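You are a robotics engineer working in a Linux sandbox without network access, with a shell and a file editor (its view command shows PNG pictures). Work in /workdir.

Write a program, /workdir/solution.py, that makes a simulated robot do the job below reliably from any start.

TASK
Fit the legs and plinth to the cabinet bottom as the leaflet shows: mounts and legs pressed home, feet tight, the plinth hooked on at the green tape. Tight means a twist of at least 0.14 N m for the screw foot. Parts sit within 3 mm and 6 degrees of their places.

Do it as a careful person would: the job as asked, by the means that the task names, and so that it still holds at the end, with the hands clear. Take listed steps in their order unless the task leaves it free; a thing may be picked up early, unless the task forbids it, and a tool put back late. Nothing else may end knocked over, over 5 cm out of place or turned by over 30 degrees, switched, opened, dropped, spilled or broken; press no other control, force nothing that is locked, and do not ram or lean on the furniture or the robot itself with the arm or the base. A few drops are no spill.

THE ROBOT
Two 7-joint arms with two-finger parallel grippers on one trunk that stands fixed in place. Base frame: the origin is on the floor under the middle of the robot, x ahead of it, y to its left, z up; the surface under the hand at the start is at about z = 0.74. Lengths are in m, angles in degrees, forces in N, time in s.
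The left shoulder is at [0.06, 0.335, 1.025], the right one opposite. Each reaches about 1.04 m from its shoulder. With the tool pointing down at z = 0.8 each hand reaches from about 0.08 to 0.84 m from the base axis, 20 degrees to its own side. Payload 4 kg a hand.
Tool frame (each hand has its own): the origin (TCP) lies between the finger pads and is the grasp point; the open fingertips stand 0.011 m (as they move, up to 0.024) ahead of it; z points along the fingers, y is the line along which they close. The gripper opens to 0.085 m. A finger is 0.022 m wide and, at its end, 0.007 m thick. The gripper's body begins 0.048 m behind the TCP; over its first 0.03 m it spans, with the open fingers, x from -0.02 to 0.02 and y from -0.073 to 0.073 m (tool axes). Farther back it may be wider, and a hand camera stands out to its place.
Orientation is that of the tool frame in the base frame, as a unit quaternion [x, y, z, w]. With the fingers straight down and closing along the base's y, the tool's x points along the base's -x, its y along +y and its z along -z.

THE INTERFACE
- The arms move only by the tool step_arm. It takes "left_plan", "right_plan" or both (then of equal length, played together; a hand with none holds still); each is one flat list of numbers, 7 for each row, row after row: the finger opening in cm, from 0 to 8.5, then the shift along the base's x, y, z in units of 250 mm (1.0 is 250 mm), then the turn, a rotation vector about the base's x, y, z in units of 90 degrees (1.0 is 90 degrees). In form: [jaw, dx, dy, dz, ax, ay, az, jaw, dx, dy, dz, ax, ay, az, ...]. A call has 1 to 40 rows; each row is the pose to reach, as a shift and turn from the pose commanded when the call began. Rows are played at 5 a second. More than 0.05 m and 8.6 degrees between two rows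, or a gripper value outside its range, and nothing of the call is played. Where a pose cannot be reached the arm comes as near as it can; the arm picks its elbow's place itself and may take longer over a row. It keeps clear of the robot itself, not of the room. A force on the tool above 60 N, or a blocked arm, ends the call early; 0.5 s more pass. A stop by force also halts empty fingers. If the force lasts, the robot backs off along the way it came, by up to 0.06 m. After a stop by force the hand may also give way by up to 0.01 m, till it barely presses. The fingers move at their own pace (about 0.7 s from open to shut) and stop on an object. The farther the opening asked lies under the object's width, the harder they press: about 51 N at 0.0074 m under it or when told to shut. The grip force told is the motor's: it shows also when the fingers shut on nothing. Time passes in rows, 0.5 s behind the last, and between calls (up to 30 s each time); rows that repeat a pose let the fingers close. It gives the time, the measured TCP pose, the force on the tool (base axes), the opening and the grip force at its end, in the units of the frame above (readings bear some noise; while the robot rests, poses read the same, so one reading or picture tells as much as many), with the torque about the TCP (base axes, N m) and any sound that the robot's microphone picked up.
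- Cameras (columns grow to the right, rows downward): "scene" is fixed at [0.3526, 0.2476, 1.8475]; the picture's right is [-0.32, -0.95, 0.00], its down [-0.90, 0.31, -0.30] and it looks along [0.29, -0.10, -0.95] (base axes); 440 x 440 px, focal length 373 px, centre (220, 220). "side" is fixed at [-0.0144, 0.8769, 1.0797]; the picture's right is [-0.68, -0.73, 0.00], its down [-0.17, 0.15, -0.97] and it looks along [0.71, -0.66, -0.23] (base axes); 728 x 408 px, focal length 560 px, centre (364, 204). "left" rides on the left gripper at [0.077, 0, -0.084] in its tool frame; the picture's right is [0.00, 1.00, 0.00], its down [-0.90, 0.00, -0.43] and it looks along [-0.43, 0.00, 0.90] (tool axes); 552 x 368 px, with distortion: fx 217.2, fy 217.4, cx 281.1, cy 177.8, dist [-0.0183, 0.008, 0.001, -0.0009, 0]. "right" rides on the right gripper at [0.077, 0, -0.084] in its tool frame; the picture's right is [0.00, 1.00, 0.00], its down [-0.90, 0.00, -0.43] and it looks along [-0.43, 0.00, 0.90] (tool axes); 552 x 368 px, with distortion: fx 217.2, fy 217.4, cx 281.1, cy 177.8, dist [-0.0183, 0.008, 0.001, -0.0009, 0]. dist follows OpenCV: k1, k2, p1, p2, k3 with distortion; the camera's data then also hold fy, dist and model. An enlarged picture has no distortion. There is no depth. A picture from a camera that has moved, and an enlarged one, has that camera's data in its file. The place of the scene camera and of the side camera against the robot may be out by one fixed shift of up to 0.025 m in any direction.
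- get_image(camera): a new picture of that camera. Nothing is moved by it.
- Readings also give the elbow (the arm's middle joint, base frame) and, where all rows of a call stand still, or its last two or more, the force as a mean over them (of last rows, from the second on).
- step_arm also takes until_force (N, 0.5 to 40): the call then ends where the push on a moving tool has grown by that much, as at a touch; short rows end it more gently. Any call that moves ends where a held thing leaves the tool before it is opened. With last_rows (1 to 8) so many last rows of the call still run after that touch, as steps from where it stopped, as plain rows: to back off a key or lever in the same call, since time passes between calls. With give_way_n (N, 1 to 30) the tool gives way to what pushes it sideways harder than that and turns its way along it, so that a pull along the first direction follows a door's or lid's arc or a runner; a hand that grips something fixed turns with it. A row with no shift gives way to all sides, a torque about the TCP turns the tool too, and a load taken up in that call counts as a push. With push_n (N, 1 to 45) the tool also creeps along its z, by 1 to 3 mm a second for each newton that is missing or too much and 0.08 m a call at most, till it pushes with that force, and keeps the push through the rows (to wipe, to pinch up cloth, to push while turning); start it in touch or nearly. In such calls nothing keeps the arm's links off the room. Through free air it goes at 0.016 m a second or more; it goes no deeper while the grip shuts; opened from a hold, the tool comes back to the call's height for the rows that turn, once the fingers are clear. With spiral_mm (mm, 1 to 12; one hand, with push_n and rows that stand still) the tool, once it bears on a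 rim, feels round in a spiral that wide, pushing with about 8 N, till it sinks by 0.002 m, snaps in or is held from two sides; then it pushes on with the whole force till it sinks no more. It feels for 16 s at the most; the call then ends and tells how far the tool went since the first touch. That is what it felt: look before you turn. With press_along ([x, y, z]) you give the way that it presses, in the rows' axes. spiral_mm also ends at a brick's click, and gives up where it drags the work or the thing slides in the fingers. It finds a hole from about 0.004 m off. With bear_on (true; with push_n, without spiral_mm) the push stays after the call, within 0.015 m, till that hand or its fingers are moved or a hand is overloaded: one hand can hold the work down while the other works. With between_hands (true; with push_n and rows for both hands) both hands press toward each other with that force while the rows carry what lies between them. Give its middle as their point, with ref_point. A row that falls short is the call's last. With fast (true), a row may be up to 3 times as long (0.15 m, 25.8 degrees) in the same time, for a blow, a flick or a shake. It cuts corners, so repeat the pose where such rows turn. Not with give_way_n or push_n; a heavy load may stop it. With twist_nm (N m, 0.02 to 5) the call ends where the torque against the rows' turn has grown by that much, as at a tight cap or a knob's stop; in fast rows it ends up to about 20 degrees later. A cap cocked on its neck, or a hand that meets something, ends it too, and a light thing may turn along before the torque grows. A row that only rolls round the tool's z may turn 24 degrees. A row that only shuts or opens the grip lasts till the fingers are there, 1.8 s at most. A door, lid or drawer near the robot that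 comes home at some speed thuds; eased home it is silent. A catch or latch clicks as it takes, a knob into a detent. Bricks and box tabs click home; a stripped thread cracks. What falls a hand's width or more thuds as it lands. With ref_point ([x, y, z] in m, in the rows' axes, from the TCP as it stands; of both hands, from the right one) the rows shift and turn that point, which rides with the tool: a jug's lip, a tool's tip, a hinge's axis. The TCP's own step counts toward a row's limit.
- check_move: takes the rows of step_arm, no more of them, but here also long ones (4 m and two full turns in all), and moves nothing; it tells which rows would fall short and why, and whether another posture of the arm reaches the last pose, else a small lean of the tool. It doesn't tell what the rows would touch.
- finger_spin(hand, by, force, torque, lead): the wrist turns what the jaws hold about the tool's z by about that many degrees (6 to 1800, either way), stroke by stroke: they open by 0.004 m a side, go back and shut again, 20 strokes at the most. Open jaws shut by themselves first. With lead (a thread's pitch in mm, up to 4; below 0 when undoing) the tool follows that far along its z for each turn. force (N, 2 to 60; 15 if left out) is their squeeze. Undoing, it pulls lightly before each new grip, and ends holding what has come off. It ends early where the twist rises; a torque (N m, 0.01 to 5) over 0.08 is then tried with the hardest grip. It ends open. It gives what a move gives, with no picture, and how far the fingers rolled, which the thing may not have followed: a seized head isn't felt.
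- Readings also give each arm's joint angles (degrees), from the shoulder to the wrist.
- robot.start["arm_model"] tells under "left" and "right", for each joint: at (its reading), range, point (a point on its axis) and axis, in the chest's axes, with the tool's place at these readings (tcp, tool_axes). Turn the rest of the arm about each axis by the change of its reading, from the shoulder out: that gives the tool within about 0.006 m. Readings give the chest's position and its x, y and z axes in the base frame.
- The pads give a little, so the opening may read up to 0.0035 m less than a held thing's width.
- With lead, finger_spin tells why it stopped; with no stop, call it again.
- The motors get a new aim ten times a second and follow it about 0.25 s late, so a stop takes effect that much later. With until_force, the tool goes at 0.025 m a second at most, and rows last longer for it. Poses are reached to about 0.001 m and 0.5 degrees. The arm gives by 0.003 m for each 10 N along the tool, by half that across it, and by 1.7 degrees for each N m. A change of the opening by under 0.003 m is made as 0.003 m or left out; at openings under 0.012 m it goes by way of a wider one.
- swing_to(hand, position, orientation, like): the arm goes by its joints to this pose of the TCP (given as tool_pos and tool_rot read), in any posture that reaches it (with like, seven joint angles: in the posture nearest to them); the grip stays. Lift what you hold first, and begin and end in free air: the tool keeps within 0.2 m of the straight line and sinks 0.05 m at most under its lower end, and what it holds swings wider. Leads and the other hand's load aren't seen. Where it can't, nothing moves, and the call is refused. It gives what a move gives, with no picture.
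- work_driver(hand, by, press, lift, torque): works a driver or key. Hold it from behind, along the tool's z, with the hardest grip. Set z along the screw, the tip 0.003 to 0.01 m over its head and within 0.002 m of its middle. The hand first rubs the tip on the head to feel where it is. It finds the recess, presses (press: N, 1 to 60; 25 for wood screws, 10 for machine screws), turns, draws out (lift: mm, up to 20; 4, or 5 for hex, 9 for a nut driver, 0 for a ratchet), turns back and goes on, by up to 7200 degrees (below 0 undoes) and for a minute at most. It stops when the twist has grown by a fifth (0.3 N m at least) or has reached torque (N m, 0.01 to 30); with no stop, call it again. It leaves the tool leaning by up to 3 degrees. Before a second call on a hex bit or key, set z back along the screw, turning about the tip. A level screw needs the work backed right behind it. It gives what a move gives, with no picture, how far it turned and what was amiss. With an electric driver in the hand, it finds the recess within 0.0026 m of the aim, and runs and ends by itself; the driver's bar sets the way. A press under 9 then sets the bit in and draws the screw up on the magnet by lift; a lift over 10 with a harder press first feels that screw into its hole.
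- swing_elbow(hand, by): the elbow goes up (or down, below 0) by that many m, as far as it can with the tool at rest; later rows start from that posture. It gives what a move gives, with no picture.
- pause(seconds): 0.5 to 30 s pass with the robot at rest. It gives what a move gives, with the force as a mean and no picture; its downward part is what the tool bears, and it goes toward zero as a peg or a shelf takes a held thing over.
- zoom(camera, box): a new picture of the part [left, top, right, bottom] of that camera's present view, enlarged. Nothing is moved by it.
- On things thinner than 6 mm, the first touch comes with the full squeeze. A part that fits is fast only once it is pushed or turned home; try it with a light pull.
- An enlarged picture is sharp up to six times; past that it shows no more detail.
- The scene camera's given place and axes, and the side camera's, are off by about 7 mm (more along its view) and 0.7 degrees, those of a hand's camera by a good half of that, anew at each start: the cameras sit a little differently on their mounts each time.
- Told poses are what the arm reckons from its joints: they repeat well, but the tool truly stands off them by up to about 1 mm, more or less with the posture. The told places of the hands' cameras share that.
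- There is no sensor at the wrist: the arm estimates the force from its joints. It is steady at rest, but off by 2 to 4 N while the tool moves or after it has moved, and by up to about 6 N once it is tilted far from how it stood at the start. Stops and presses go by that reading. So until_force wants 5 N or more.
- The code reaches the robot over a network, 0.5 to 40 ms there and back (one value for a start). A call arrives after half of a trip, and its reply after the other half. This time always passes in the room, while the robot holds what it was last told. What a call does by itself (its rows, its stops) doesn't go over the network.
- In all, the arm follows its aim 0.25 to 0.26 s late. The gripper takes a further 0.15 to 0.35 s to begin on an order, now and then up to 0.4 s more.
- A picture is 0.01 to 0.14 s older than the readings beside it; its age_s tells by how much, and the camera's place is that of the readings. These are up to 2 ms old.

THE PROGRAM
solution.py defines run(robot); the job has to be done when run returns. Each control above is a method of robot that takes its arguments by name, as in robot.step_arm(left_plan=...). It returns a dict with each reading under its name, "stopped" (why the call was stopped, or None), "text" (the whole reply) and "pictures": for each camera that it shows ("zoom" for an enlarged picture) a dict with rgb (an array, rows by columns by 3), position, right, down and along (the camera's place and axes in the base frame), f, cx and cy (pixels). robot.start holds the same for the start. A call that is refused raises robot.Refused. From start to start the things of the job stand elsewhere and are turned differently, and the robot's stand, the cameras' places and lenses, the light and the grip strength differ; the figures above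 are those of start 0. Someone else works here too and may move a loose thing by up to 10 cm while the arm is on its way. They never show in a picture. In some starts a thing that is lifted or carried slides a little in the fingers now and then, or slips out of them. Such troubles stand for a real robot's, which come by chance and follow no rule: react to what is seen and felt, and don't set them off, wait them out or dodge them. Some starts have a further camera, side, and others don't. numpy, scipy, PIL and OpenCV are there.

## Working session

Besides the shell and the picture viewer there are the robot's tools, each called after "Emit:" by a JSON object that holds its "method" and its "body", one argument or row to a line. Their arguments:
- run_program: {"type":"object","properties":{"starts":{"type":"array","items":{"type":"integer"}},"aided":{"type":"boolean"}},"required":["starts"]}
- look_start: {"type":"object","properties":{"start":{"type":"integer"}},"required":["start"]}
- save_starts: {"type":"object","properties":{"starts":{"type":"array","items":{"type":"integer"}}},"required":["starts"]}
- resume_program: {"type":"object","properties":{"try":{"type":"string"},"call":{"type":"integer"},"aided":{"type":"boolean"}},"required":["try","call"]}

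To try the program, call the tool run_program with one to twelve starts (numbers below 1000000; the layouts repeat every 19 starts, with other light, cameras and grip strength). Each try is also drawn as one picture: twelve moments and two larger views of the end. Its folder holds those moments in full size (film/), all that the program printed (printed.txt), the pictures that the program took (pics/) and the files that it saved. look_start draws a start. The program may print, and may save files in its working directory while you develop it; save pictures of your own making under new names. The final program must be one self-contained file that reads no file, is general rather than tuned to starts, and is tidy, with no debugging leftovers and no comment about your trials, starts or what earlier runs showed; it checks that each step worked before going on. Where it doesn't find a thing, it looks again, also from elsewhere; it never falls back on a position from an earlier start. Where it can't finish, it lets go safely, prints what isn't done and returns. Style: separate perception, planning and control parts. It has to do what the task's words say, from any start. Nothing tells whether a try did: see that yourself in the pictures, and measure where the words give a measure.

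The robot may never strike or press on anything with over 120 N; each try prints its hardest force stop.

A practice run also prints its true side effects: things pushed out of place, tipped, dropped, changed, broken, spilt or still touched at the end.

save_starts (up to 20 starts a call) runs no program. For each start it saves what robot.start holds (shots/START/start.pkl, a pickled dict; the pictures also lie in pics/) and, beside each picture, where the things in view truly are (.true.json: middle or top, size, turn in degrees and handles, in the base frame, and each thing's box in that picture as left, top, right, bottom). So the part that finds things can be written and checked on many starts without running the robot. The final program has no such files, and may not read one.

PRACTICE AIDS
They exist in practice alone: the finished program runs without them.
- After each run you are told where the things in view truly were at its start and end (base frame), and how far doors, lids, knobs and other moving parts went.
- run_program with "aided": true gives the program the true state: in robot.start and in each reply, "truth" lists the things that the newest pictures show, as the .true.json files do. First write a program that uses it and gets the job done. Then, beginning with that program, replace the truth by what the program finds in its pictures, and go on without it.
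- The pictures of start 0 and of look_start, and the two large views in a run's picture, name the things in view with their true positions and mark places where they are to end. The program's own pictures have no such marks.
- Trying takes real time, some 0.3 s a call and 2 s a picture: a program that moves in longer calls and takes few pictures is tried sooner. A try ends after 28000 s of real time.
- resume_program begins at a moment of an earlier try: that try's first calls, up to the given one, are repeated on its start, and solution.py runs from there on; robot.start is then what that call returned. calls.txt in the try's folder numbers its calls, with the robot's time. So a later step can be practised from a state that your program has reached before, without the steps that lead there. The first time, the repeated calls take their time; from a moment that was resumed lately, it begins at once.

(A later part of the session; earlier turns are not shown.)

```bash
cd /workdir && cat src/25_outline.py src/30_finding.py
```

```text
def ramp(value, low, high):
    return np.clip((value - low) / (high - low), 0, 1)


def warmth(colour):
    return np.log((colour[..., 0] + 6) / (colour[..., 2] + 6))


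def greyness(colour):
    """How much a colour is that of the dark grey parts, from 0 to 1."""
    green = np.log((colour[..., 1] + 6) / (colour[..., ::2].mean(axis=-1) + 6))
    return (ramp(warmth(colour), 0.42, 0.2) * ramp(warmth(colour), -0.55, -0.38)
            * ramp(colour.mean(axis=-1), 175, 145) * ramp(green, 0.22, 0.12))


def blueness(colour):
    return ramp(warmth(colour), -0.25, -0.5)


def grey_edge(inside, outside):
    """How much two colours are those of a grey part and of the warmer wood or the whiter panel behind it."""
    warmer, light = warmth(outside) - warmth(inside), outside.mean(axis=-1)
    whiter = ramp(light + 250 * warmer, 90, 125) * ramp(light / (inside.mean(axis=-1) + 6) + 2 * warmer, 1.3, 1.7)
    return greyness(inside) * np.maximum(ramp(warmer, 0.12, 0.35), whiter)


def blue_edge(inside, outside):
    return ramp(warmth(inside), -0.1, -0.35) * ramp(warmth(outside) - warmth(inside), 0.15, 0.45) * (1 - blueness(outside))


def bright_edge(inside, outside):
    return ramp(inside[..., 2], 100, 150) * ramp(inside[..., 2] / (outside[..., 2] + 6), 1.1, 1.35)


def outline(view, pieces, pose, count=140):
    """Points on the silhouette of convex pieces (own frame), with outward normals in the picture."""
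    hulls = []
    for vertices in pieces:
        pixels = view.project(apply(pose, vertices))
        order = hull_of(pixels)
        step = np.roll(pixels[order], -1, axis=0) - pixels[order]
        hulls.append((vertices[order], pixels[order], step, unit(step[:, ::-1] * [1, -1])))
    spacing = sum(np.linalg.norm(hull[2], axis=1).sum() for hull in hulls) / count
    points, normals = [], []
    for index, (corners, _, step, normal) in enumerate(hulls):
        lengths = np.concatenate([[0], np.cumsum(np.linalg.norm(step, axis=1))])
        stations = np.interp(np.arange(spacing / 2, lengths[-1], spacing), lengths, np.arange(len(lengths)))
        side = np.minimum(stations.astype(int), len(step) - 1)
        own = corners[side] + (stations - side)[:, None] * (np.roll(corners, -1, axis=0) - corners)[side]
        pixels, free = view.project(apply(pose, own)), np.ones(len(own), bool)
        for other, (_, starts, _, outward) in enumerate(hulls):
            if other != index:
                free &= (pixels @ outward.T - np.sum(starts * outward, axis=1)).max(axis=1) > 1.0
        points.append(own[free])
        normals.append(normal[side][free])
    return np.vstack(points), np.vstack(normals)


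def find_edges(view, pixels, normals, reach, edge_test):
    """For each pixel, how far along its normal the best edge lies, and how clear that edge is."""
    offsets = np.arange(-reach - 5, reach + 6)
    profile = view.sample(view.colours, pixels[:, None] + offsets[:, None] * normals[:, None])
    inside = (profile[:, :-10] + profile[:, 1:-9] + profile[:, 2:-8]) / 3
    outside = (profile[:, 10:] + profile[:, 9:-1] + profile[:, 8:-2]) / 3
    change = np.linalg.norm(profile[:, 7:-3] - profile[:, 3:-7], axis=2)
    clarity = edge_test(inside, outside) * ramp(change, 3, 18)
    best = np.argmax(clarity * np.sqrt(change) * (1 - 0.5 * (offsets[5:-5] / reach) ** 2), axis=1)
    rows = np.arange(len(pixels))
    window = profile[rows[:, None], best[:, None] + np.arange(1, 10)]
    slope = np.einsum("nkc,nc->nk", np.diff(window, axis=1), unit(outside[rows, best] - inside[rows, best]))
    weight = np.maximum(slope - 0.25 * slope.max(axis=1, keepdims=True), 0) + 1e-9
    return offsets[5:-5][best] + weight @ np.arange(-3.5, 4) / weight.sum(axis=1), clarity[rows, best]


@dataclass
class Fit:
    pose: np.ndarray
    support: float
    seen: float


def fit_outline(views, pieces, edge_test, pose, spread, reach, axes=np.eye(3)):
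    """Move a shape until its silhouette lies on the edges in the pictures.

    spread tells how far the pose may be off: three shifts and three turns (degrees) in the
    given axes, about the shape's middle. Edges are first sought within reach (metres).
    support is the share of the unhidden outline that lies on an edge, seen the unhidden share.
    """
    spread = np.concatenate([spread[:3], np.radians(spread[3:])]) + 1e-6
    basis = np.kron(np.eye(2), axes)
    stiffness = basis @ np.diag(1 / spread ** 2) @ basis.T
    middle = np.vstack(pieces).mean(axis=0)
    travelled, support, seen = np.zeros(6), 0.0, 0.0
    for share in (1, 1, 0.6, 0.6, 0.35, 0.35, 0.2, 0.1, 0.05):
        normal_matrix, pull = stiffness.copy(), -stiffness @ travelled
        centre, tally = apply(pose, middle), np.zeros(3)
        for view in views:
            own, normals = outline(view, pieces, pose)
            points, scale = apply(pose, own), view.pixels_per_metre(centre)
            pixels = view.project(points)
            usable = view.shows(pixels)
            tally += [0, usable.sum(), len(usable)]
            if usable.sum() < 5:
                continue
            points, pixels, normals = points[usable], pixels[usable], normals[usable]
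            span = int(np.clip(share * reach * scale, 3, 70))
            offsets, clarity = find_edges(view, pixels, normals, span, edge_test)
            gradient = np.column_stack([np.sum((view.project(points + 1e-5 * axis) - pixels) * normals, axis=1) / 1e-5
                                        for axis in np.eye(3)])
            jacobian = np.hstack([gradient, np.cross(points - centre, gradient)])
            weights = clarity / (1 + (offsets / (0.35 * span)) ** 2) ** (1 if share > 0.5 else 2) / (1 + 0.05 * span) ** 2
            normal_matrix += jacobian.T @ (jacobian * weights[:, None])
            pull += jacobian.T @ (weights * offsets)
            tally[0] += np.sum((clarity > 0.25) & (abs(offsets) < max(1.5, 0.0006 * scale)))
        step = np.linalg.solve(normal_matrix, pull)
        travelled += step
        pose = shifted(turned(pose, nudge(step)[:3, :3], centre), step[:3])
        support, seen = tally[0] / max(tally[1], 1), tally[1] / max(tally[2], 1)
    return Fit(pose, support, seen)


def fingertip_landmarks(view, opening):
    """The two fingertips as landmarks for calibrate; the picture must show them against the panel."""
    tool = view.told @ inverse(CAMERA_IN_TOOL)
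    pose = tool
    for reach, border in ((0.012, 0.0), (0.002, 0.0005)):
        view.hidden[:] = 0
        view.hide(linkage_pieces(opening), pose, border)
        fit = fit_outline([view], pad_pieces(opening), grey_edge, pose, [0.006] * 3 + [0.3] * 3, reach)
        pose = fit.pose
    if fit.support < 0.7:
        return []
    tips = np.array([[0, side * opening / 2, fingertip(opening) - 0.005] for side in (-1, 1)])
    return list(zip(apply(inverse(CAMERA_IN_TOOL), tips), apply(inverse(view.pose) @ pose, tips)))
COLOUR = {MOUNT: greyness, LEG: greyness, FOOT: greyness, CLIP: blueness}
EDGE = {MOUNT: grey_edge, LEG: grey_edge, FOOT: grey_edge, CLIP: blue_edge, PLINTH: bright_edge}


def stitch(pictures, scale):
    """One large picture from a whole view (the first) and enlarged parts of it, with their exposure evened out."""
    whole = pictures[0]
    height, width = np.shape(whole["rgb"])[:2]
    large = dict(whole, f=whole["f"] * scale, cx=whole["cx"] * scale, cy=whole["cy"] * scale)
    canvas = None
    for picture in pictures:
        ratio = large["f"] / picture["f"]
        shift = [large[key] - 0.5 - ratio * (picture[key] - 0.5) for key in ("cx", "cy")]
        source = np.dstack([picture["rgb"], np.ones(np.shape(picture["rgb"])[:2])]).astype(np.float32)
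        layer = cv2.warpAffine(source, np.column_stack([ratio * np.eye(2), shift]), (width * scale, height * scale))
        inside = layer[..., 3] > 0.3
        colours = layer[inside][:, :3] / layer[inside][:, 3:]
        if canvas is None:
            canvas = layer[..., :3].copy()
        canvas[inside] = colours * canvas[inside].mean(axis=0, dtype=float) / colours.mean(axis=0, dtype=float)
    return dict(large, rgb=canvas)


def hide_parts(view, parts, border=0.002):
    for part in parts:
        view.hide([solid.vertices for solid in part.kind.solids], part.pose, border)


def screens(part, view, target):
    """Whether a part stands between the camera and a target part."""
    rays = view.eye + np.linspace(0, 1, 60)[:, None, None] * (apply(target.pose, target.kind.skin) - view.eye)
    return part.kind.distance(apply(inverse(part.pose), rays)).min() < 0.004


def hide_others(view, parts, target, border):
    """Rule out the parts that screen a target or could be mistaken for it."""
    hide_parts(view, [part for part in parts if EDGE[part.kind] is EDGE[target.kind] or screens(part, view, target)], border)


def disc(radius):
    return cv2.getStructuringElement(cv2.MORPH_ELLIPSE, (2 * int(radius) + 1,) * 2)


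def patches(mask, opening, least_area):
    """Outlines of the patches of a mask that are wider than twice the opening and large enough (pixels)."""
    mask = cv2.morphologyEx(mask.astype(np.uint8), cv2.MORPH_OPEN, disc(opening))
    contours = cv2.findContours(mask, cv2.RETR_EXTERNAL, cv2.CHAIN_APPROX_SIMPLE)[0]
    return [contour[:, 0] for contour in contours if cv2.contourArea(contour) > least_area]


def rectangle(view, patch, z):
    """(pose with x along its longer side, length, width) of the least rectangle round a patch at height z."""
    corners = cv2.boxPoints(cv2.minAreaRect(view.on_level(patch, z)[:, :2].astype(np.float32)))
    across, along = sorted([corners[1] - corners[0], corners[2] - corners[1]], key=np.linalg.norm)
    return frame([*corners.mean(axis=0), z], turn(UP, heading(along))), np.linalg.norm(along), np.linalg.norm(across)


def is_green(colour):
    return (colour[..., 1] > 1.25 * colour[..., 0]) & (colour[..., 1] > 1.1 * colour[..., 2])


def tape_share(view, panel):
    """How much of the strip between the two front holes of a panel at this pose is green."""
    strip = [[x, HOLES[0][1] + y, 0] for x in np.linspace(-0.045, 0.045, 19) for y in np.linspace(-0.02, 0.02, 9)]
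    return np.mean(is_green(view.sample(view.colours, view.project(apply(panel, strip)))))


def find_panel(view, z, known=()):
    """Pose of the panel's top at height z, with the green tape on its -y side. Known poses are tried as well."""
    whiteness, scale = cv2.blur(view.colours.min(axis=2), (3, 3)), view.scale_on(z)
    white, starts = np.percentile(whiteness, 98.5), list(known)
    tape = cv2.dilate((is_green(view.colours) & (view.colours[..., 1] > 0.55 * white)).astype(np.uint8), disc(0.006 * scale))
    for share in (0.6, 0.7, 0.8, 0.88, 0.95):
        for patch in patches((whiteness > share * white) | tape, 0.008 * scale, 0.04 * scale ** 2):
            pose, length, width = rectangle(view, patch, z)
            if np.allclose([width, length], 2 * PANEL.high[:2], rtol=0.1):
                starts += [pose @ frame(rotation=turn(UP, angle)) for angle in (90, -90)]
    fits = [fit_outline([view], [PANEL_TOP], bright_edge, pose, [0.01, 0.01, 0.01, 0, 0, 3], 0.012)
            for pose in starts if tape_share(view, pose) > 0.05]
    best = max(fits, key=lambda fit: fit.support, default=None)
    if best is None or best.support < 0.5:
        raise Trouble("the panel is not seen")
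    return frame(view.on_level(view.project(best.pose[:3, 3]), z), best.pose[:3, :3])


def panel_white(view, panel):
    return np.median(view.sample(view.colours, view.project(apply(panel, circle(0.1, 0)))))


def find_table(view, panel):
    """The part of the table top that the arms can reach: a block round the wood that the panel lies on."""
    scale, top = view.scale_on(panel[2, 3]), panel[2, 3] + PANEL.low[2]
    colours = cv2.blur(view.colours, (5, 5))
    wood = (warmth(colours) > 0.3) & (colours[..., 0] > 1.08 * colours[..., 1]) & (colours[..., 0] > 80)
    mask = wood & view.over(WORK_AREA) | cv2.dilate(view.cover([PANEL.vertices], panel), disc(0.005 * scale))
    middle = view.project(panel[:3, 3]).tolist()
    patch = max(patches(mask, 0.006 * scale, 0), key=lambda patch: cv2.pointPolygonTest(patch, middle, True))
    return Block(view.on_level(patch, top)[:, :2], 0, top)


def ground_under(point, panel):
    """Height of the panel or the table under a point."""
    on_panel = np.all(abs(apply(inverse(panel), point)[:2]) < PANEL.high[:2])
    return panel[2, 3] + (0 if on_panel else PANEL.low[2])


def headings(kind, rest):
    """The turns about the upright in which a part lying in this way looks different."""
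    if kind.round and abs(rest[2, 2]) > 0.99:
        return [0]
    return {LEG: range(0, 180, 12), CLIP: range(0, 360, 15)}.get(kind, range(0, 360, 30))


def match(view, kind, pose, offsets=np.zeros(2)):
    """How well the picture suits a part at a pose, shifted by pixels: (its colour within, its edge round it)."""
    points, normals = outline(view, kind.pieces, pose, 60)
    pixels, gap = view.project(apply(pose, points)) + offsets, 0.0025 * view.pixels_per_metre(pose[:3, 3]) * normals
    inside, outside, shown = view.sample(view.colours, pixels - gap), view.sample(view.colours, pixels + gap), view.shows(pixels)
    colour = COLOUR[kind](inside)
    edge = np.maximum(colour * (1 - 0.7 * COLOUR[kind](outside)), EDGE[kind](inside, outside))
    return np.where(shown, colour, 1).mean(axis=-1), np.where(shown, edge, 0.4).mean(axis=-1)


def guesses(view, seed, kind, rest, panel):
    """(score, pose) of the part lying in one way over the seed pixel, for each heading, best first."""
    spot = view.on_level(seed, panel[2, 3])
    spot[2] = ground_under(spot, panel)
    steps = np.linspace(-1, 1, 25) * view.pixels_per_metre(spot) * (0.048 if kind is LEG else 0.03)
    grid, found = np.stack(np.meshgrid(steps, steps), axis=-1).reshape(-1, 1, 2), []
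    for yaw in headings(kind, rest):
        pose = kind.resting(turn(UP, yaw) @ rest, spot)
        centre = apply(pose, np.vstack(kind.pieces).mean(axis=0))
        pose = shifted(pose, view.on_level(seed, centre[2]) - centre)
        points, normals = outline(view, kind.pieces, pose, 60)
        offsets = grid[np.mean(np.sum((view.project(apply(pose, points)) + grid - seed) * normals, axis=2) > 0, axis=1) > 0.75]
        if len(offsets):
            scores = match(view, kind, pose, offsets)[1]
            moved = view.on_level(seed + offsets[scores.argmax(), 0], centre[2]) - view.on_level(seed, centre[2])
            found.append((scores.max(), shifted(pose, moved)))
    return sorted(found, key=lambda guess: -guess[0])


def fit_resting(views, kind, pose, reach):
    """Fit a part that lies on a level surface: it may be shifted and turned about the upright."""
    return fit_outline(views, kind.pieces, EDGE[kind], pose, [0.01, 0.01, 0.002 if kind is MOUNT else 0.0005, 0, 0, 10], reach)


def looks_plain(view, centre):
    """Whether the brightness is even round a point, as on a foot's disc and not on a mount's rim and hollow."""
    pixels = view.project(centre + np.vstack([circle(radius, 0) for radius in np.linspace(0.004, 0.018, 6)]))
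    shown = view.shows(pixels)
    if shown.sum() < 30:
        return True
    values, basis = view.sample(view.colours, pixels).mean(axis=1)[shown], np.column_stack([pixels, shown])[shown]
    rest = values - basis @ np.linalg.lstsq(basis, values, rcond=None)[0]
    return np.mean(abs(rest)) < 0.032 * np.median(values)


def identify(view, seed, choices, panel):
    """The part that best explains the picture at the seed pixel, or None. choices: (kind, rest) pairs."""
    tries = [(score, kind, pose) for kind, rest in choices
             for score, pose in guesses(view, seed, kind, rest, panel)[:2]]
    top = max((score for score, _, _ in tries), default=0)
    best, best_score = None, 0.6
    for score, kind, pose in tries:
        if score < max(0.4, 0.75 * top):
            continue
        fit = fit_resting([view], kind, pose, 0.006)
        score = fit.support * min(1, fit.seen / (0.75 if kind is LEG else 0.45)) * (1.05 if fit.pose[2, 2] > 0.99 else 1)
        if kind in (MOUNT, FOOT) and fit.pose[2, 2] > 0.8:
            score *= 1 if looks_plain(view, apply(fit.pose, kind.middle + 0.008 * UP)) == (kind is FOOT) else 0.65
        if score > best_score:
            best, best_score = Part(kind, fit.pose, score + 0.2 * fit.seen), score
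    return best


def find_parts(view, area, choices, panel):
    """All parts of one colour in an area of the picture; each is then hidden in the view."""
    likeness, scale = COLOUR[choices[0][0]](view.colours), view.scale_on(panel[2, 3])
    mask = cv2.morphologyEx((likeness > 0.5).astype(np.uint8), cv2.MORPH_CLOSE, disc(0.002 * scale)) & area
    if choices[0][0] is CLIP:
        mask = cv2.morphologyEx(mask, cv2.MORPH_CLOSE, disc(0.018 * scale))
    depth = cv2.distanceTransform(mask & (view.hidden == 0), cv2.DIST_L2, 3) / scale
    depth[depth > 0.045] = 0
    found = []
    for _ in range(40):
        row, column = np.unravel_index(depth.argmax(), depth.shape)
        if depth[row, column] < (0.009 if choices[0][0].round else 0.005):
            break
        part = identify(view, np.array([column, row], float), choices, panel)
        cv2.circle(depth, (int(column), int(row)), int(max(0.025, 1.5 * depth[row, column]) * scale), 0, -1)
        if part:
            found.append(part)
            hide_parts(view, [part], 0)
            depth[view.hidden > 0] = 0
    return found


def find_rack(view, mounts):
    """Pose of the top of the rack, from its row of mounts and empty holes; None if there is none."""
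    places = np.array([mount.pose[:3, 3] for mount in mounts]).reshape(-1, 3)
    yaws, best, best_score = np.arange(0, 360, 1.0), None, 0.5
    for place, first in itertools.product(places, (0, 1)):
        holes = place + (np.arange(4) - first)[:, None] * RACK_PITCH * turn(UP, yaws)[:, None, :, 0]
        hole, wood = (view.sample(view.colours, view.project(holes[:, :, None] + circle(radius, 0, 12)))[..., 0]
                      for radius in (0.003, 0.015))
        nearest = np.linalg.norm((holes[:, :, None] - places)[..., :2], axis=-1).min(axis=-1)
        scores = np.minimum(hole.mean(axis=-1) / (np.percentile(wood, 25, axis=-1) + 1), nearest / 0.015)
        scores = np.where(scores.max(axis=1) < 0.75, scores.mean(axis=1), 1)
        if scores.min() < best_score:
            best_score = scores.min()
            best = frame(holes[scores.argmin()].mean(axis=0), turn(UP, yaws[scores.argmin()]))
    return best


def find_plinth(view, area, panel):
    """The plinth in its stand, from its bright top edge; its hooks face the panel. None if not seen."""
    scale, white = view.scale_on(panel[2, 3]), panel_white(view, panel)
    bottom = panel[2, 3] + PANEL.low[2] - PLINTH_STAND.low[2]
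    bright = (view.colours[..., 0] > 0.85 * white) & (view.colours[..., 2] > 0.68 * white) & (view.hidden == 0)
    best = None
    for patch in patches(bright & (cv2.dilate(area, disc(0.08 * scale)) > 0), 0.003 * scale, 0.002 * scale ** 2):
        top, length, _ = rectangle(view, patch, bottom + BOARD.high[2])
        if 0.2 < length < 0.33:
            fit = fit_resting([view], PLINTH, shifted(top, -BOARD.high[2] * UP), 0.02)
            if fit.support > (best.support if best else 0.6):
                facing = (panel[:3, 3] - fit.pose[:3, 3]) @ fit.pose[:3, 1] > 0
                best = Part(PLINTH, fit.pose @ frame(rotation=turn(UP, 0 if facing else 180)), fit.support)
    return best


def find_leaflet(view, panel):
    """Pose of the leaflet, which leans back on its stand, from the lower edge of its pale face; None if not seen."""
    scale, table = view.scale_on(panel[2, 3]), panel[2, 3] + PANEL.low[2]
    pale = (abs(warmth(view.colours)) < 0.33) & (view.colours.mean(axis=2) > 0.45 * panel_white(view, panel))
    pale = cv2.morphologyEx(pale.astype(np.uint8), cv2.MORPH_CLOSE, disc(0.003 * scale))
    pale &= view.over(WORK_AREA) & (1 - cv2.dilate(view.cover([PANEL.vertices], panel), disc(0.006 * scale)))
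    fits = []
    for patch in patches(pale, 0.003 * scale, 0.03 * scale ** 2):
        points = view.on_level(patch, table)[:, :2].astype(np.float32)
        corners = cv2.approxPolyDP(points[hull_of(points)], 0.01, True)[:, 0]
        left, right = max(zip(corners, np.roll(corners, -1, axis=0)), key=lambda edge: edge[0][1] - edge[1][1])
        across = unit(left - right) * LEAFLET.high[1]
        for middle in (left - across, right + across):
            pose = frame([*middle, table], turn(UP, heading(across) - 90) @ turn(Y, LEAFLET_LEAN))
            fits.append(fit_outline([view], [LEAFLET_FACE], bright_edge, pose, [0.01, 0.01, 0.01, 0, 0, 3], 0.02))
    best = max(fits, key=lambda fit: fit.support, default=None)
    return best.pose if best and best.support > 0.3 else None


def seam_clarity(view, pose):
    """How far a dark ring stands out of the noise where the thread of a leg at this pose would end."""
    radius, length = LEG.solids[0].radius, LEG.solids[0].top
    depths = np.arange(0.005, 0.034, 0.0001)
    rim = turn(UP, heading(apply(inverse(pose), view.eye)) + np.linspace(-65, 65, 60)) @ (radius * X)
    pixels = view.project(apply(pose, rim[:, None] + (length - depths)[:, None] * UP))
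    usable = view.shows(pixels).all(axis=1)
    if usable.sum() < 20:
        return 0.0
    values = np.log(view.sample(view.colours, pixels[usable]).mean(axis=2) + 5).mean(axis=0)
    dips = gaussian_filter1d(values, 10) - gaussian_filter1d(values, 1.5)
    near = abs(depths - THREAD_LENGTH) < 0.002
    return dips[near].max() / (dips[~near][10:-10].std() + 3e-4)


def reversed_leg(pose):
    return pose @ turned(np.eye(4), turn(X, 180), LEG.middle)


def refind(view, part, panel):
    """The part as it lies at or close by its known place, turned as little as may be; None if it is not there."""
    kind = part.kind
    fit = fit_resting([view], kind, part.pose, 0.008)
    if kind is PLINTH:
        return Part(kind, fit.pose, fit.support) if fit.support > 0.6 and fit.seen > 0.15 else None
    rests = [rest for rest in kind.rests if abs(angle_between(rest[:, 2], UP) - angle_between(part.pose[:3, 2], UP)) < 35]
    found = identify(view, view.project(part.middle), [(kind, rest) for rest in rests or kind.rests], panel)
    unmoved = Part(kind, fit.pose, fit.support + 0.2 * fit.seen)
    if fit.support > 0.4 and fit.seen > 0.3 and match(view, kind, fit.pose)[0] > 0.7:
        found = found if found and found.support > unmoved.support + 0.05 else unmoved
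    if found and kind.round:
        axis = found.pose[:3, 2] * (np.sign(found.pose[:3, 2] @ part.pose[:3, 2]) if kind is LEG else 1)
        rotation = alignment(part.pose[:3, 2], axis) @ part.pose[:3, :3]
        found.pose = frame(found.middle - rotation @ kind.middle, rotation)
    return found


def find_seated(view, kind, seat):
    """The pose of a part on its seat or a little above it, a clip's in any turn; None if it is not seen there."""
    starts = [frame(rotation=turn(UP, yaw)) for yaw in range(0, 360, 20)] if kind is CLIP else frame([0 * UP, 0.009 * UP])
    spread = [0.005, 0.003, 0.002, 0, 0, 2] if kind is PLINTH else [0.001, 0.001, 0.001 if kind is CLIP else 0.004, 0, 0, 10]
    best = max((fit_outline([view], kind.pieces, EDGE[kind], seat @ start, spread, 0.008) for start in starts),
               key=lambda fit: fit.support)
    if best.support < 0.55 or best.seen < 0.25 or kind is CLIP and not view.shows(view.project(apply(best.pose, [SLOT]))).all():
        return None
    if kind is PLINTH:
        return best.pose
    return frame([*seat[:2, 3], max(best.pose[2, 3], seat[2, 3])], (seat if kind.round else best.pose)[:3, :3])


def find_held(view, kind, grasp):
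    """A held part's pose in the tool frame, starting from where it is believed to be; None if it is not seen."""
    tool, best = view.told @ inverse(CAMERA_IN_TOOL), None
    for pitch, play, reach in ((0, 0.05, 0.003), (0, 6, 0.015), (-15, 6, 0.015), (15, 6, 0.015), (-35, 6, 0.015), (35, 6, 0.015)):
        start = tool @ turned(grasp, turn(Y, pitch), 0.01 * UP)
        spread = [0.004, 0.0005, 0.004, 0.2, play, 3 if kind is CLIP else 0.2]
        fit = fit_outline([view], kind.pieces, EDGE[kind], start, spread, reach, tool[:3, :3])
        if fit.seen > 0.1 and fit.support > (best.support + 0.1 if best else 0.55):
            best = fit
        if best and best.support > 0.85:
            break
    return inverse(tool) @ best.pose if best else None
```

```bash
cd /workdir && cat src/35_bench.py src/45_planner.py
```

```text
class Bench:
    """What is known of the table: the panel, the parts fitted to it, the loose parts and the fixtures."""

    def __init__(self, panel):
        self.panel = panel
        self.fitted = {}
        self.loose = []
        self.doubts = []
        self.table = self.rack = self.stand = self.leaflet = None

    def seat(self, kind, hole):
        return self.panel @ frame(HOLES[hole]) @ SEATS[kind]

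    def record(self, kind, hole, pose=None):
        """Note a part as being on the panel: on its seat, or at the pose where it was measured."""
        self.fitted[kind, hole] = inverse(self.panel) @ (self.seat(kind, hole) if pose is None else pose)

    def part_at(self, kind, hole):
        return Part(kind, self.panel @ self.fitted[kind, hole])

    @contextlib.contextmanager
    def loosened(self, kind, hole):
        """Count a fitted part as loose for a while, so that it can be gripped."""
        part = self.part_at(kind, hole)
        del self.fitted[kind, hole]
        self.loose.append(part)
        try:
            yield part
        finally:
            self.loose = [other for other in self.loose if other is not part]
            self.record(kind, hole, part.pose)

    def parts(self, without=None, but_hole=None):
        """All known parts, save one loose part or those at one hole."""
        fitted = [self.part_at(kind, hole) for kind, hole in self.fitted if hole != but_hole or kind is PLINTH]
        return [part for part in self.loose if part is not without] + fitted

    def surfaces(self):
        return [(TABLE, self.panel), (PANEL, self.panel)]

    def things(self, without=None, but_hole=None):
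        """(solid, pose) of all that stands on the table or the panel, save one loose part or those at one hole."""
        solids = [(solid, part.pose) for part in self.parts(without, but_hole) for solid in part.kind.solids]
        fixtures = (RACK, self.rack), (PLINTH_STAND, self.stand), (LEAFLET, self.leaflet)
        return solids + [(solid, pose) for solid, pose in fixtures if pose is not None]

    def doubted(self, part):
        """Whether a part lies at a place where a close look has shown none."""
        return any(np.linalg.norm(part.middle - place) < 0.02 for place in self.doubts)

    def missing(self, *kinds):
        return sum(kind.count for kind in kinds) - sum(part.kind in kinds and not self.doubted(part) for part in self.parts())

    def station(self, hole):
        """Points round a hole, and round the top of what stands in it."""
        top = max([0] + [self.part_at(*place).vertices[:, 2].max() - self.panel[2, 3] for place in self.fitted if place[1] == hole])
        return apply(self.panel, HOLES[hole] + np.vstack([circle(0.018, top, 12), circle(0.02, 0, 4)]))

    def hide_known(self, view):
        hide_parts(view, self.parts())
        if self.leaflet is not None:
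            view.hide([LEAFLET_FACE], self.leaflet)

    def survey(self, view):
        """Find the panel and everything loose afresh in a view of the whole table.

        A part that was known and is now seen nowhere is taken to lie hidden where it was.
        """
        panel = find_panel(view, self.panel[2, 3], [self.panel])
        earlier, self.panel, self.loose = self.loose, panel, []
        self.table = find_table(view, panel)
        self.leaflet = find_leaflet(view, panel) if self.leaflet is None else self.leaflet
        self.hide_known(view)
        plinth = find_plinth(view, view.over(self.table), panel) if self.missing(PLINTH) else None
        if plinth:
            self.loose.append(plinth)
            self.stand = plinth.pose
            view.hide([BOARD.vertices], plinth.pose, 0)
        self.gather(view)
        rack = find_rack(view, [part for part in self.loose if part.kind is MOUNT])
        self.rack = self.rack if rack is None else rack
        for part in earlier:
            if self.missing(part.kind) and all(np.linalg.norm(part.middle - new.middle) > 0.03 for new in self.loose):
                self.loose.append(part)

    def gather(self, view):
        """Add the missing small parts that a view shows, trying first the ways in which parts are laid out."""
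        area = view.over(self.table)
        view.hidden |= 1 - cv2.erode(area, disc(2))
        for family, ways in itertools.product(((CLIP,), (MOUNT, LEG, FOOT)), ("laid_out", "rests")):
            choices = [(kind, rest) for kind in family if self.missing(kind) for rest in getattr(kind, ways)]
            hidden = view.hidden.copy()
            found = find_parts(view, area, choices, self.panel) if choices else []
            view.hidden = hidden
            for part in sorted(found, key=lambda part: -part.support):
                if self.missing(part.kind):
                    self.loose.append(part)
                    hide_parts(view, [part], 0)

    def sight(self, view, hole):
        """Shift the panel to where a close view shows one hole or what stands in it; False if that is not seen."""
        pieces = [apply(self.fitted[kind, hole], piece) for kind in (MOUNT, LEG, FOOT) if (kind, hole) in self.fitted
                  for piece in kind.pieces]
        if pieces:
            clips = [self.part_at(CLIP, hole)] if (CLIP, hole) in self.fitted else []
            hide_others(view, self.parts(but_hole=hole) + clips, Part(LEG, self.seat(LEG, hole)), 0.002)
            fit = fit_outline([view], pieces, grey_edge, self.panel, [0.005, 0.005, 0, 0, 0, 0], 0.008)
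            seen = fit.pose if fit.support > 0.6 and fit.seen > 0.2 else None
        else:
            pixel = dict(match_holes(view, self.panel, 0.02)).get(hole)
            seen = None if pixel is None else shifted(
                self.panel, view.on_level(pixel, self.panel[2, 3]) - apply(self.panel, HOLES[hole]))
        if seen is not None:
            self.panel = seen
        return seen is not None
DOWN = turn(Y, 180)
JAW_PLAYS = (0.016, 0.008)
STANDOFF = 0.07
GREATEST_LEAN = 76
REGRASP_COST = 1.5
STROKE_STEP = 7.5


def leaning(azimuth, lean, roll=0):
    """Tool rotation that leans off straight down toward an azimuth; with no roll the camera is on top."""
    return turn(UP, azimuth) @ turn(Y, -lean) @ turn(UP, 180 + roll) @ DOWN


def backed(tool, distance):
    return tool @ frame(-distance * UP)


def clearance(tools, spheres, solids):
    """For each tool pose, the least gap (at most 0.05) between spheres riding on it and the solids."""
    least = np.full(len(tools), 0.05)
    if not len(tools):
        return least
    centres, radii = apply(tools, spheres[:, :3]), spheres[:, 3]
    low, high = centres.min(axis=0) - radii[:, None] - 0.05, centres.max(axis=0) + radii[:, None] + 0.05
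    for solid, pose in solids:
        corners = apply(pose, solid.vertices)
        near = np.all((high > corners.min(axis=0)) & (low < corners.max(axis=0)), axis=1)
        if near.any():
            gaps = solid.distance((centres[:, near] - pose[:3, 3]) @ pose[:3, :3]) - radii[near]
            least = np.minimum(least, gaps.min(axis=1))
    return least


def skin_spheres(kind, pose=np.eye(4)):
    return np.column_stack([apply(pose, kind.skin), np.zeros(len(kind.skin))])


@functools.lru_cache(maxsize=None)
def grasps(kind):
    """The ways to pinch a part: tool poses in its frame, its width in each, and how poor each hold is."""
    found = []
    for hold in kind.holds:
        tip, spheres = fingertip(hold.width), hand_spheres(hold.width + min(JAW_PLAYS))
        links = [[x, side * (hold.width / 2 - 0.002), tip - 0.047] for x in (-0.02, -0.01, 0, 0.01, 0.02) for side in (-1, 1)]
        line = np.array([[hold.centre, 0, z] for z in np.arange(hold.heights[0] + 0.0005, hold.heights[1], 0.001)])
        bites = (0.004, 0.008, 0.0115, 0.018) + ((0.0015,) if kind is LEG else ())
        for spin, pitch, station, bite in itertools.product(hold.spins, range(-180, 180, 15), hold.stations, bites):
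            rotation = turn(UP, spin) @ turn(Y, pitch) @ DOWN
            tool = frame([hold.centre, 0, station] - (tip - bite) * rotation[:, 2], rotation)
            x, _, z = apply(inverse(tool), line).T
            contact = 0.001 * np.sum(ramp(np.minimum(0.011 - abs(x), np.minimum(tip - z, z - tip + 0.0375)), 0, 0.006))
            eye = apply(tool, CAMERA_IN_TOOL[:3, 3])
            clear = (kind.distance(apply(tool, spheres[:, :3])) - spheres[:, 3]).min() > 0.0025
            if contact > 0.004 and clear and kind.distance(apply(tool, links)).min() > 0:
                cost = 1.5 * max(1 - contact / min(0.025, np.ptp(hold.heights)), 0) + 0.003 * abs(wrapped(2 * spin) % 180)
                if kind is LEG:
                    cost += 3 * abs(station - kind.middle[2]) + 1.5 * ramp(np.linalg.norm(eye[:2]), 0.07, 0.03)
                found.append((tool, hold.width, cost + 2 * (bite < 0.002)))
    return tuple(np.array(column) for column in zip(*found))


def jaw_play(bench, tools, width):
    """For each pose, how much wider than a part the fingers can open over the table and panel; 0 if not at all."""
    play = np.zeros(len(tools))
    for amount in sorted(JAW_PLAYS):
        spheres = np.vstack([hand_spheres(width + amount), hand_spheres(width)[:2]])
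        play[clearance(tools, spheres, bench.surfaces()) > 0.1 * amount] = amount
    return play


def crowding(bench, tools, width, without):
    """Cost of the hand standing at each pose and of leaving it backward; infinite where it would touch."""
    lean = angle_between(tools[:, :3, 2], -UP)
    able = np.nonzero(lean < GREATEST_LEAN)[0]
    play = jaw_play(bench, tools[able], width)
    able, play = able[play > 0], play[play > 0]
    spheres, things = hand_spheres(width + max(JAW_PLAYS)), bench.things(without)
    gaps = np.min([clearance(backed(tools[able], back), spheres, things) for back in (0, 0.025, 0.05)], axis=0)
    cost = np.full(len(tools), np.inf)
    cost[able] = np.where(gaps > 0.001, 2 * ramp(gaps, 0.014, 0) ** 2 + 0.7 * (play < max(JAW_PLAYS)), np.inf)
    return cost + 0.4 * (lean / 45) ** 2 + 1.5 * ramp(lean, 50, 75)


def reaching(arm, tools, rise, cost):
    """The given costs plus the arm's strain at each pose, above it and behind it."""
    able = np.nonzero(np.isfinite(cost))[0]
    total = np.full(len(tools), np.inf)
    if len(able):
        ways = (tools[able], shifted(tools[able], rise * UP), backed(tools[able], STANDOFF))
        total[able] = cost[able] + np.max([arm.strain(poses) for poses in ways], axis=0)
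    return total


def grasp_table(bench, arms, part, pose, rise=0.06, fine=False):
    """For each arm and grasp of a part at a pose: the least cost, and the tool pose that has it."""
    own, widths, poorness = grasps(part.kind)
    spins = frame(rotation=turn(UP, np.arange(0, 360, 5))) if fine and part.kind.round else part.kind.symmetries
    tools = pose @ spins @ own[:, None]
    cost = np.empty(tools.shape[:2])
    for width in np.unique(widths):
        chosen = tools[widths == width]
        cost[widths == width] = crowding(bench, chosen.reshape(-1, 4, 4), width, part).reshape(chosen.shape[:2])
    costs = np.array([reaching(arm, tools.reshape(-1, 4, 4), rise, cost.ravel()).reshape(cost.shape) for arm in arms])
    return costs.min(axis=2) + poorness / 2, tools[np.arange(len(own)), costs.argmin(axis=2)]


def staging_poses(bench, part):
    """Free places on the panel where a part can be put down, to be taken up anew."""
    kind, poses = part.kind, []
    for (x, y), rest in itertools.product(((-0.07, 0), (0, -0.06), (0, 0.06)), kind.rests):
        if rest[2, 2] < 0.99 and kind is not LEG and part.pose[2, 2] > -0.3:
            continue
        for yaw in [0] if kind.round and abs(rest[2, 2]) > 0.99 else range(0, 360, 45):
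            pose = kind.resting(turn(UP, yaw) @ rest, apply(bench.panel, [x, y, 0]))
            if clearance(pose[None], skin_spheres(kind), bench.things(part))[0] > 0.015:
                poses.append(pose)
    return poses if kind is not PLINTH else []


@dataclass
class Move:
    """One hand takes a part at the tool pose pick and brings it to the pose destination."""
    cost: float
    arm: int
    pick: np.ndarray
    width: float
    destination: np.ndarray
    final: bool


def rank_parts(bench, arms, kind, goal):
    """The loose parts of a kind, those that are easiest to bring to the goal first."""
    def effort(part):
        start = grasp_table(bench, arms, part, part.pose)[0]
        end = grasp_table(bench, arms, part, goal, ENTRY[kind] + 0.03)[0]
        return bench.doubted(part), min((start + end).min(), start.min() + 3 * REGRASP_COST)

    return sorted((part for part in bench.loose if part.kind is kind), key=effort)


def plan_move(bench, arms, part, goal, direct=False):
    """The next move that brings a part toward its goal, by way of up to two places where it is taken anew."""
    start, picks = grasp_table(bench, arms, part, part.pose, fine=True)
    end = grasp_table(bench, arms, part, goal, 0 if direct else ENTRY[part.kind] + 0.03)[0]
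    routes = [(start + end, goal)]
    stages = [] if direct or (start + end).min() < 2 * REGRASP_COST else staging_poses(bench, part)
    if stages:
        tables = np.array([grasp_table(bench, arms, part, stage)[0] for stage in stages])
        onward = (tables + end).min(axis=(1, 2))
        between = (tables[:, None] + tables).min(axis=(2, 3))
        onward = np.minimum(onward, (between + REGRASP_COST + onward).min(axis=1))
        routes += [(start + table + REGRASP_COST + rest, stage) for table, rest, stage in zip(tables, onward, stages)]
    costs, destination = min(routes, key=lambda route: route[0].min())
    arm, grasp = np.unravel_index(costs.argmin(), costs.shape)
    if not np.isfinite(costs.min()):
        raise Trouble(f"there is no way to take the {part.kind.name} to its place")
    return Move(costs.min(), arm, picks[arm, grasp], grasps(part.kind)[1][grasp], destination, destination is goal)


def plan_release(bench, arm, load, goal, rise):
    """(cost, tool pose) with which the hand best brings its load to the goal."""
    tools = goal @ load.kind.symmetries @ inverse(load.grasp)
    costs = reaching(arm, tools, rise, crowding(bench, tools, load.width, None))
    return costs.min(), tools[costs.argmin()]


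def camera_on(point, rotations, distance, upward):
    """Tool poses that show a point from a distance, above the picture's middle by the slope upward."""
    cameras = rotations @ CAMERA_IN_TOOL[:3, :3]
    return frame(point - distance * cameras @ unit([0, -upward, 1]), cameras) @ inverse(CAMERA_IN_TOOL)


def plan_looks(bench, arms, point, distance, across=UP * 0):
    """(arm, tool pose) for looks at a point from clearly different sides, the best first.

    Rays are kept steep and, if a direction across is given, square to it.
    """
    rotations = np.array([leaning(azimuth, lean, roll) for azimuth in range(-120, 121, 20)
                          for lean in (0, 15, 30, 45, 60) for roll in (0, 90, 180, 270)])
    tools = camera_on(point, rotations, distance, 0.15)
    rays = unit(point - apply(tools, CAMERA_IN_TOOL[:3, 3]))
    cost = (angle_between(rays, -UP) / 50) ** 2 + 5 * (rays @ across) ** 2
    cost[clearance(tools, hand_spheres(0.085), bench.things() + bench.surfaces()) < 0.025] = np.inf
    costs = np.array([reaching(arm, tools, 0.02, cost) + 0.5 * abs(point[1] - arm.shoulder[1]) for arm in arms])
    while np.isfinite(costs.min()):
        arm, index = np.unravel_index(costs.argmin(), costs.shape)
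        yield arm, tools[index]
        costs[:, angle_between(rays, rays[index]) < 20] = np.inf


def plan_calibration(bench, arm):
    """Tool poses that show the panel's holes from several sides, and poses that show the fingertips against it."""
    target = apply(bench.panel, [-0.05, 0.09 * arm.outward - 0.03, 0])
    azimuth = heading(target - arm.shoulder)
    rotations = np.array([leaning(azimuth, lean, roll * arm.outward) for lean, roll in ((20, 180), (10, -90), (10, 0), (10, 90))])
    far = camera_on(target, rotations, 0.34, 0.25)
    far[:, 2, 3] = np.maximum(far[:, 2, 3], bench.panel[2, 3] + 0.19)
    rotations = np.array([leaning(azimuth * share, lean, roll) for share in (0, 1) for lean in (0, 15, 30) for roll in (0, 180)])
    near = camera_on(apply(bench.panel, [-0.02, 0.06 * arm.outward, 0]), rotations, 0.24, -0.24)
    return far[np.isfinite(arm.strain(far))], near[np.argsort(arm.strain(near))[:3]]


def search_spots(bench, eye):
    """Spots on the table to look at for parts, first those that the plinth hides from an eye."""
    spots = []
    for plinth in (part for part in bench.loose if part.kind is PLINTH):
        away = -np.sign(apply(inverse(plinth.pose), eye)[1])
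        spots += list(apply(plinth.pose, [[x, 0.07 * away, 0] for x in (0.06, -0.06)]))
    grid = [[x, y, PANEL.low[2]] for y in (-0.33, -0.55, 0, 0.33, 0.55) for x in (-0.12, 0.12)]
    return spots + list(apply(bench.panel, grid))


def plan_hover(bench, arm, load, tool, target, hole):
    """A pose near above the tool pose from which the camera sees the target points past the fingers and the load."""
    entry = ENTRY[load.kind]
    tools = shifted(tool, [[x, y, entry + z] for x, y, _ in [(0, 0, 0), *circle(0.03, 0, 8), *circle(0.055, 0, 8)]
                           for z in (0.03, 0.055)])
    eye, marks = CAMERA_IN_TOOL[:3, 3], apply(inverse(tools), target)
    rays = eye + np.linspace(0.15, 0.95, 40)[:, None, None, None] * (marks - eye)
    fingers = hand_spheres(load.width)
    fingers = fingers[fingers[:, 0] < 0.03]
    gaps = np.minimum((np.linalg.norm(rays[..., None, :] - fingers[:, :3], axis=-1) - fingers[:, 3]).min(axis=-1),
                      load.kind.distance(apply(inverse(load.grasp), rays)))
    for solid, pose in bench.things(but_hole=hole):
        gaps = np.minimum(gaps, solid.distance(apply(inverse(pose) @ tools, rays)))
    local = apply(inverse(CAMERA_IN_TOOL), marks)
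    shown = (gaps.min(axis=0) > 0.003) & np.all(abs(local[..., :2]) < local[..., 2:] * [1.1, 0.72], axis=-1)
    cost = 6 * (1 - shown.mean(axis=1)) + 5 * np.linalg.norm(tools[:, :3, 3] - tool[:3, 3], axis=1)
    spheres = np.vstack([hand_spheres(load.width), skin_spheres(load.kind, load.grasp)])
    cost += 4 * ramp(clearance(tools, spheres, bench.things() + bench.surfaces()), 0.02, 0.005) ** 2
    return tools[(cost + np.minimum(arm.strain(tools), 20)).argmin()]


def plan_press(bench, arms, hole, top, opening):
    """(arm, tool pose) in which the fingertips rest on a point from above."""
    rotations = np.array([leaning(azimuth, lean, roll) for azimuth in range(-60, 61, 20)
                          for lean in (0, 10, 20, 30, 40) for roll in (0, 180)])
    corners = -0.006 * np.clip(10 * rotations[:, 2:, 0], -1, 1) * rotations[:, :, 0]
    tools = backed(frame(top + 0.005 * UP - corners, rotations), fingertip(opening) - 0.005)
    gaps = clearance(tools, hand_spheres(opening), bench.things(but_hole=hole))
    cost = np.where(gaps > 0.005, (angle_between(tools[:, :3, 2], -UP) / 30) ** 2, np.inf)
    costs = np.array([reaching(arm, tools, 0.04, cost) for arm in arms])
    if not np.isfinite(costs.min()):
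        raise Trouble("the part cannot be reached to press it home")
    arm, index = np.unravel_index(costs.argmin(), costs.shape)
    return arm, tools[index]


def plan_strokes(bench, arms, hole):
    """(arm, tool poses) of clockwise strokes about the upright through the disc of a foot, the best first."""
    plans, centre = [], apply(bench.part_at(FOOT, hole).pose, FOOT.holds[0].stations[0] * UP)
    for (index, arm), lean in itertools.product(enumerate(arms), (0, 12, 24, 36)):
        rotations = np.array([leaning(heading(centre - arm.shoulder) + angle, lean) for angle in np.arange(90, -91, -STROKE_STEP)])
        tools = backed(frame(centre, rotations), 0.008)
        gaps = clearance(tools, hand_spheres(0.075), bench.things(but_hole=hole))
        costs = reaching(arm, tools, 0.03, np.where(gaps > 0.005, 0.4 * (lean / 45) ** 2, np.inf))
        for rows in (16, 12, 8, 5):
            worst = np.lib.stride_tricks.sliding_window_view(costs, rows + 1).max(axis=1)
            plans.append((worst.min() + 16 / rows, index, tools[worst.argmin():worst.argmin() + rows + 1]))
    return [plan[1:] for plan in sorted(plans, key=lambda plan: plan[0]) if np.isfinite(plan[0])]


def along(waypoints, step, angle=8):
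    """Poses along the straight ways between waypoints, no farther apart than a step and an angle."""
    poses = []
    for start, end in zip(waypoints, waypoints[1:]):
        count = np.max(np.divide(offset(start, end), (step, angle)))
        if count > 1e-6 or end is waypoints[-1]:
            poses.extend(blend(start, end, np.linspace(0, 1, int(count) + 2)[1:]))
    return np.array(poses)


def plan_paths(bench, arm, joints, start, end, onward, spheres):
    """Lists of waypoints from one tool pose to another, the lowest first.

    They keep the spheres clear, and the arm can follow them and the onward poses from its present joint angles.
    """
    solids = bench.things() + bench.surfaces()
    ends = np.array([start, end])
    end_gaps = clearance(ends, spheres, solids) - 0.003
    fractions = np.linspace(0, 1, 7)
    courses = [blend(start, end, fractions)]
    for posture in itertools.islice(arm.ranked_postures(end, joints), 1):
        arc = np.array([start, *(arm.chain(joints + share * (posture - joints))[0] for share in fractions[1:-1]), end])
        arc[:, 2, 3] = courses[0][:, 2, 3]
        courses.insert(0 if offset(start, end)[0] > 0.4 else 1, arc)
    low, failures = min(start[2, 3], end[2, 3]), [0] * len(courses)
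    detours = sorted(itertools.product((0, 0.04, 0.08, 0.12, 0.16, 0.22, 0.3), (0, 0.1, 0.2)), key=sum)
    for widest, (rise, pull), (index, course) in itertools.product((0.025, 0.008), detours, enumerate(courses)):
        if failures[index] > 12:
            continue
        middle = shifted(course, np.outer(np.maximum(low + rise - course[:, 2, 3], 0), UP)
                         - np.outer(pull * np.sin(np.pi * fractions), X))
        poses = along([start, *middle, end], 0.015, 5)
        away = poses[:, None, :3, 3] - ends[:, :3, 3]
        margin = np.minimum(widest, (end_gaps + 6 * widest * np.linalg.norm(away[..., :2], axis=2)).min(axis=1))
        if np.all(clearance(poses, spheres, solids) >= margin):
            if arm.follow(joints, [start, *middle, end, *onward]) is None:
                failures[index] += 1
            else:
                yield [*middle, end]


def plan_aloft(arm, pose):
    """Upright tool poses high over the near table edge, where the arm can change its posture, the nearest first."""
    place = arm.shoulder + turn(UP, np.clip(heading(pose[:3, 3] - arm.shoulder), -40, 40)) @ [0.48, 0, 0.055]
    poses = frame(place, turn(UP, np.array([0, 60, -60, 120, -120])) @ alignment(pose[:3, 2], -UP) @ pose[:3, :3])
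    return poses[arm.strain(poses) < 1]


def plan_descents(bench, arm, joints, end, onward, spheres):
    """(pose aloft, joint angles there, waypoints from there) of ways down to a pose, and onward from it."""
    for posture in arm.ranked_postures(end, joints):
        if arm.follow(posture, [end, *onward, end]) is not None:
            for aloft in plan_aloft(arm, end)[:2]:
                for path in itertools.islice(plan_paths(bench, arm, posture, end, aloft, (), spheres), 1):
                    yield aloft, arm.follow(posture, [end, *path]), [*path[-2::-1], end]
```

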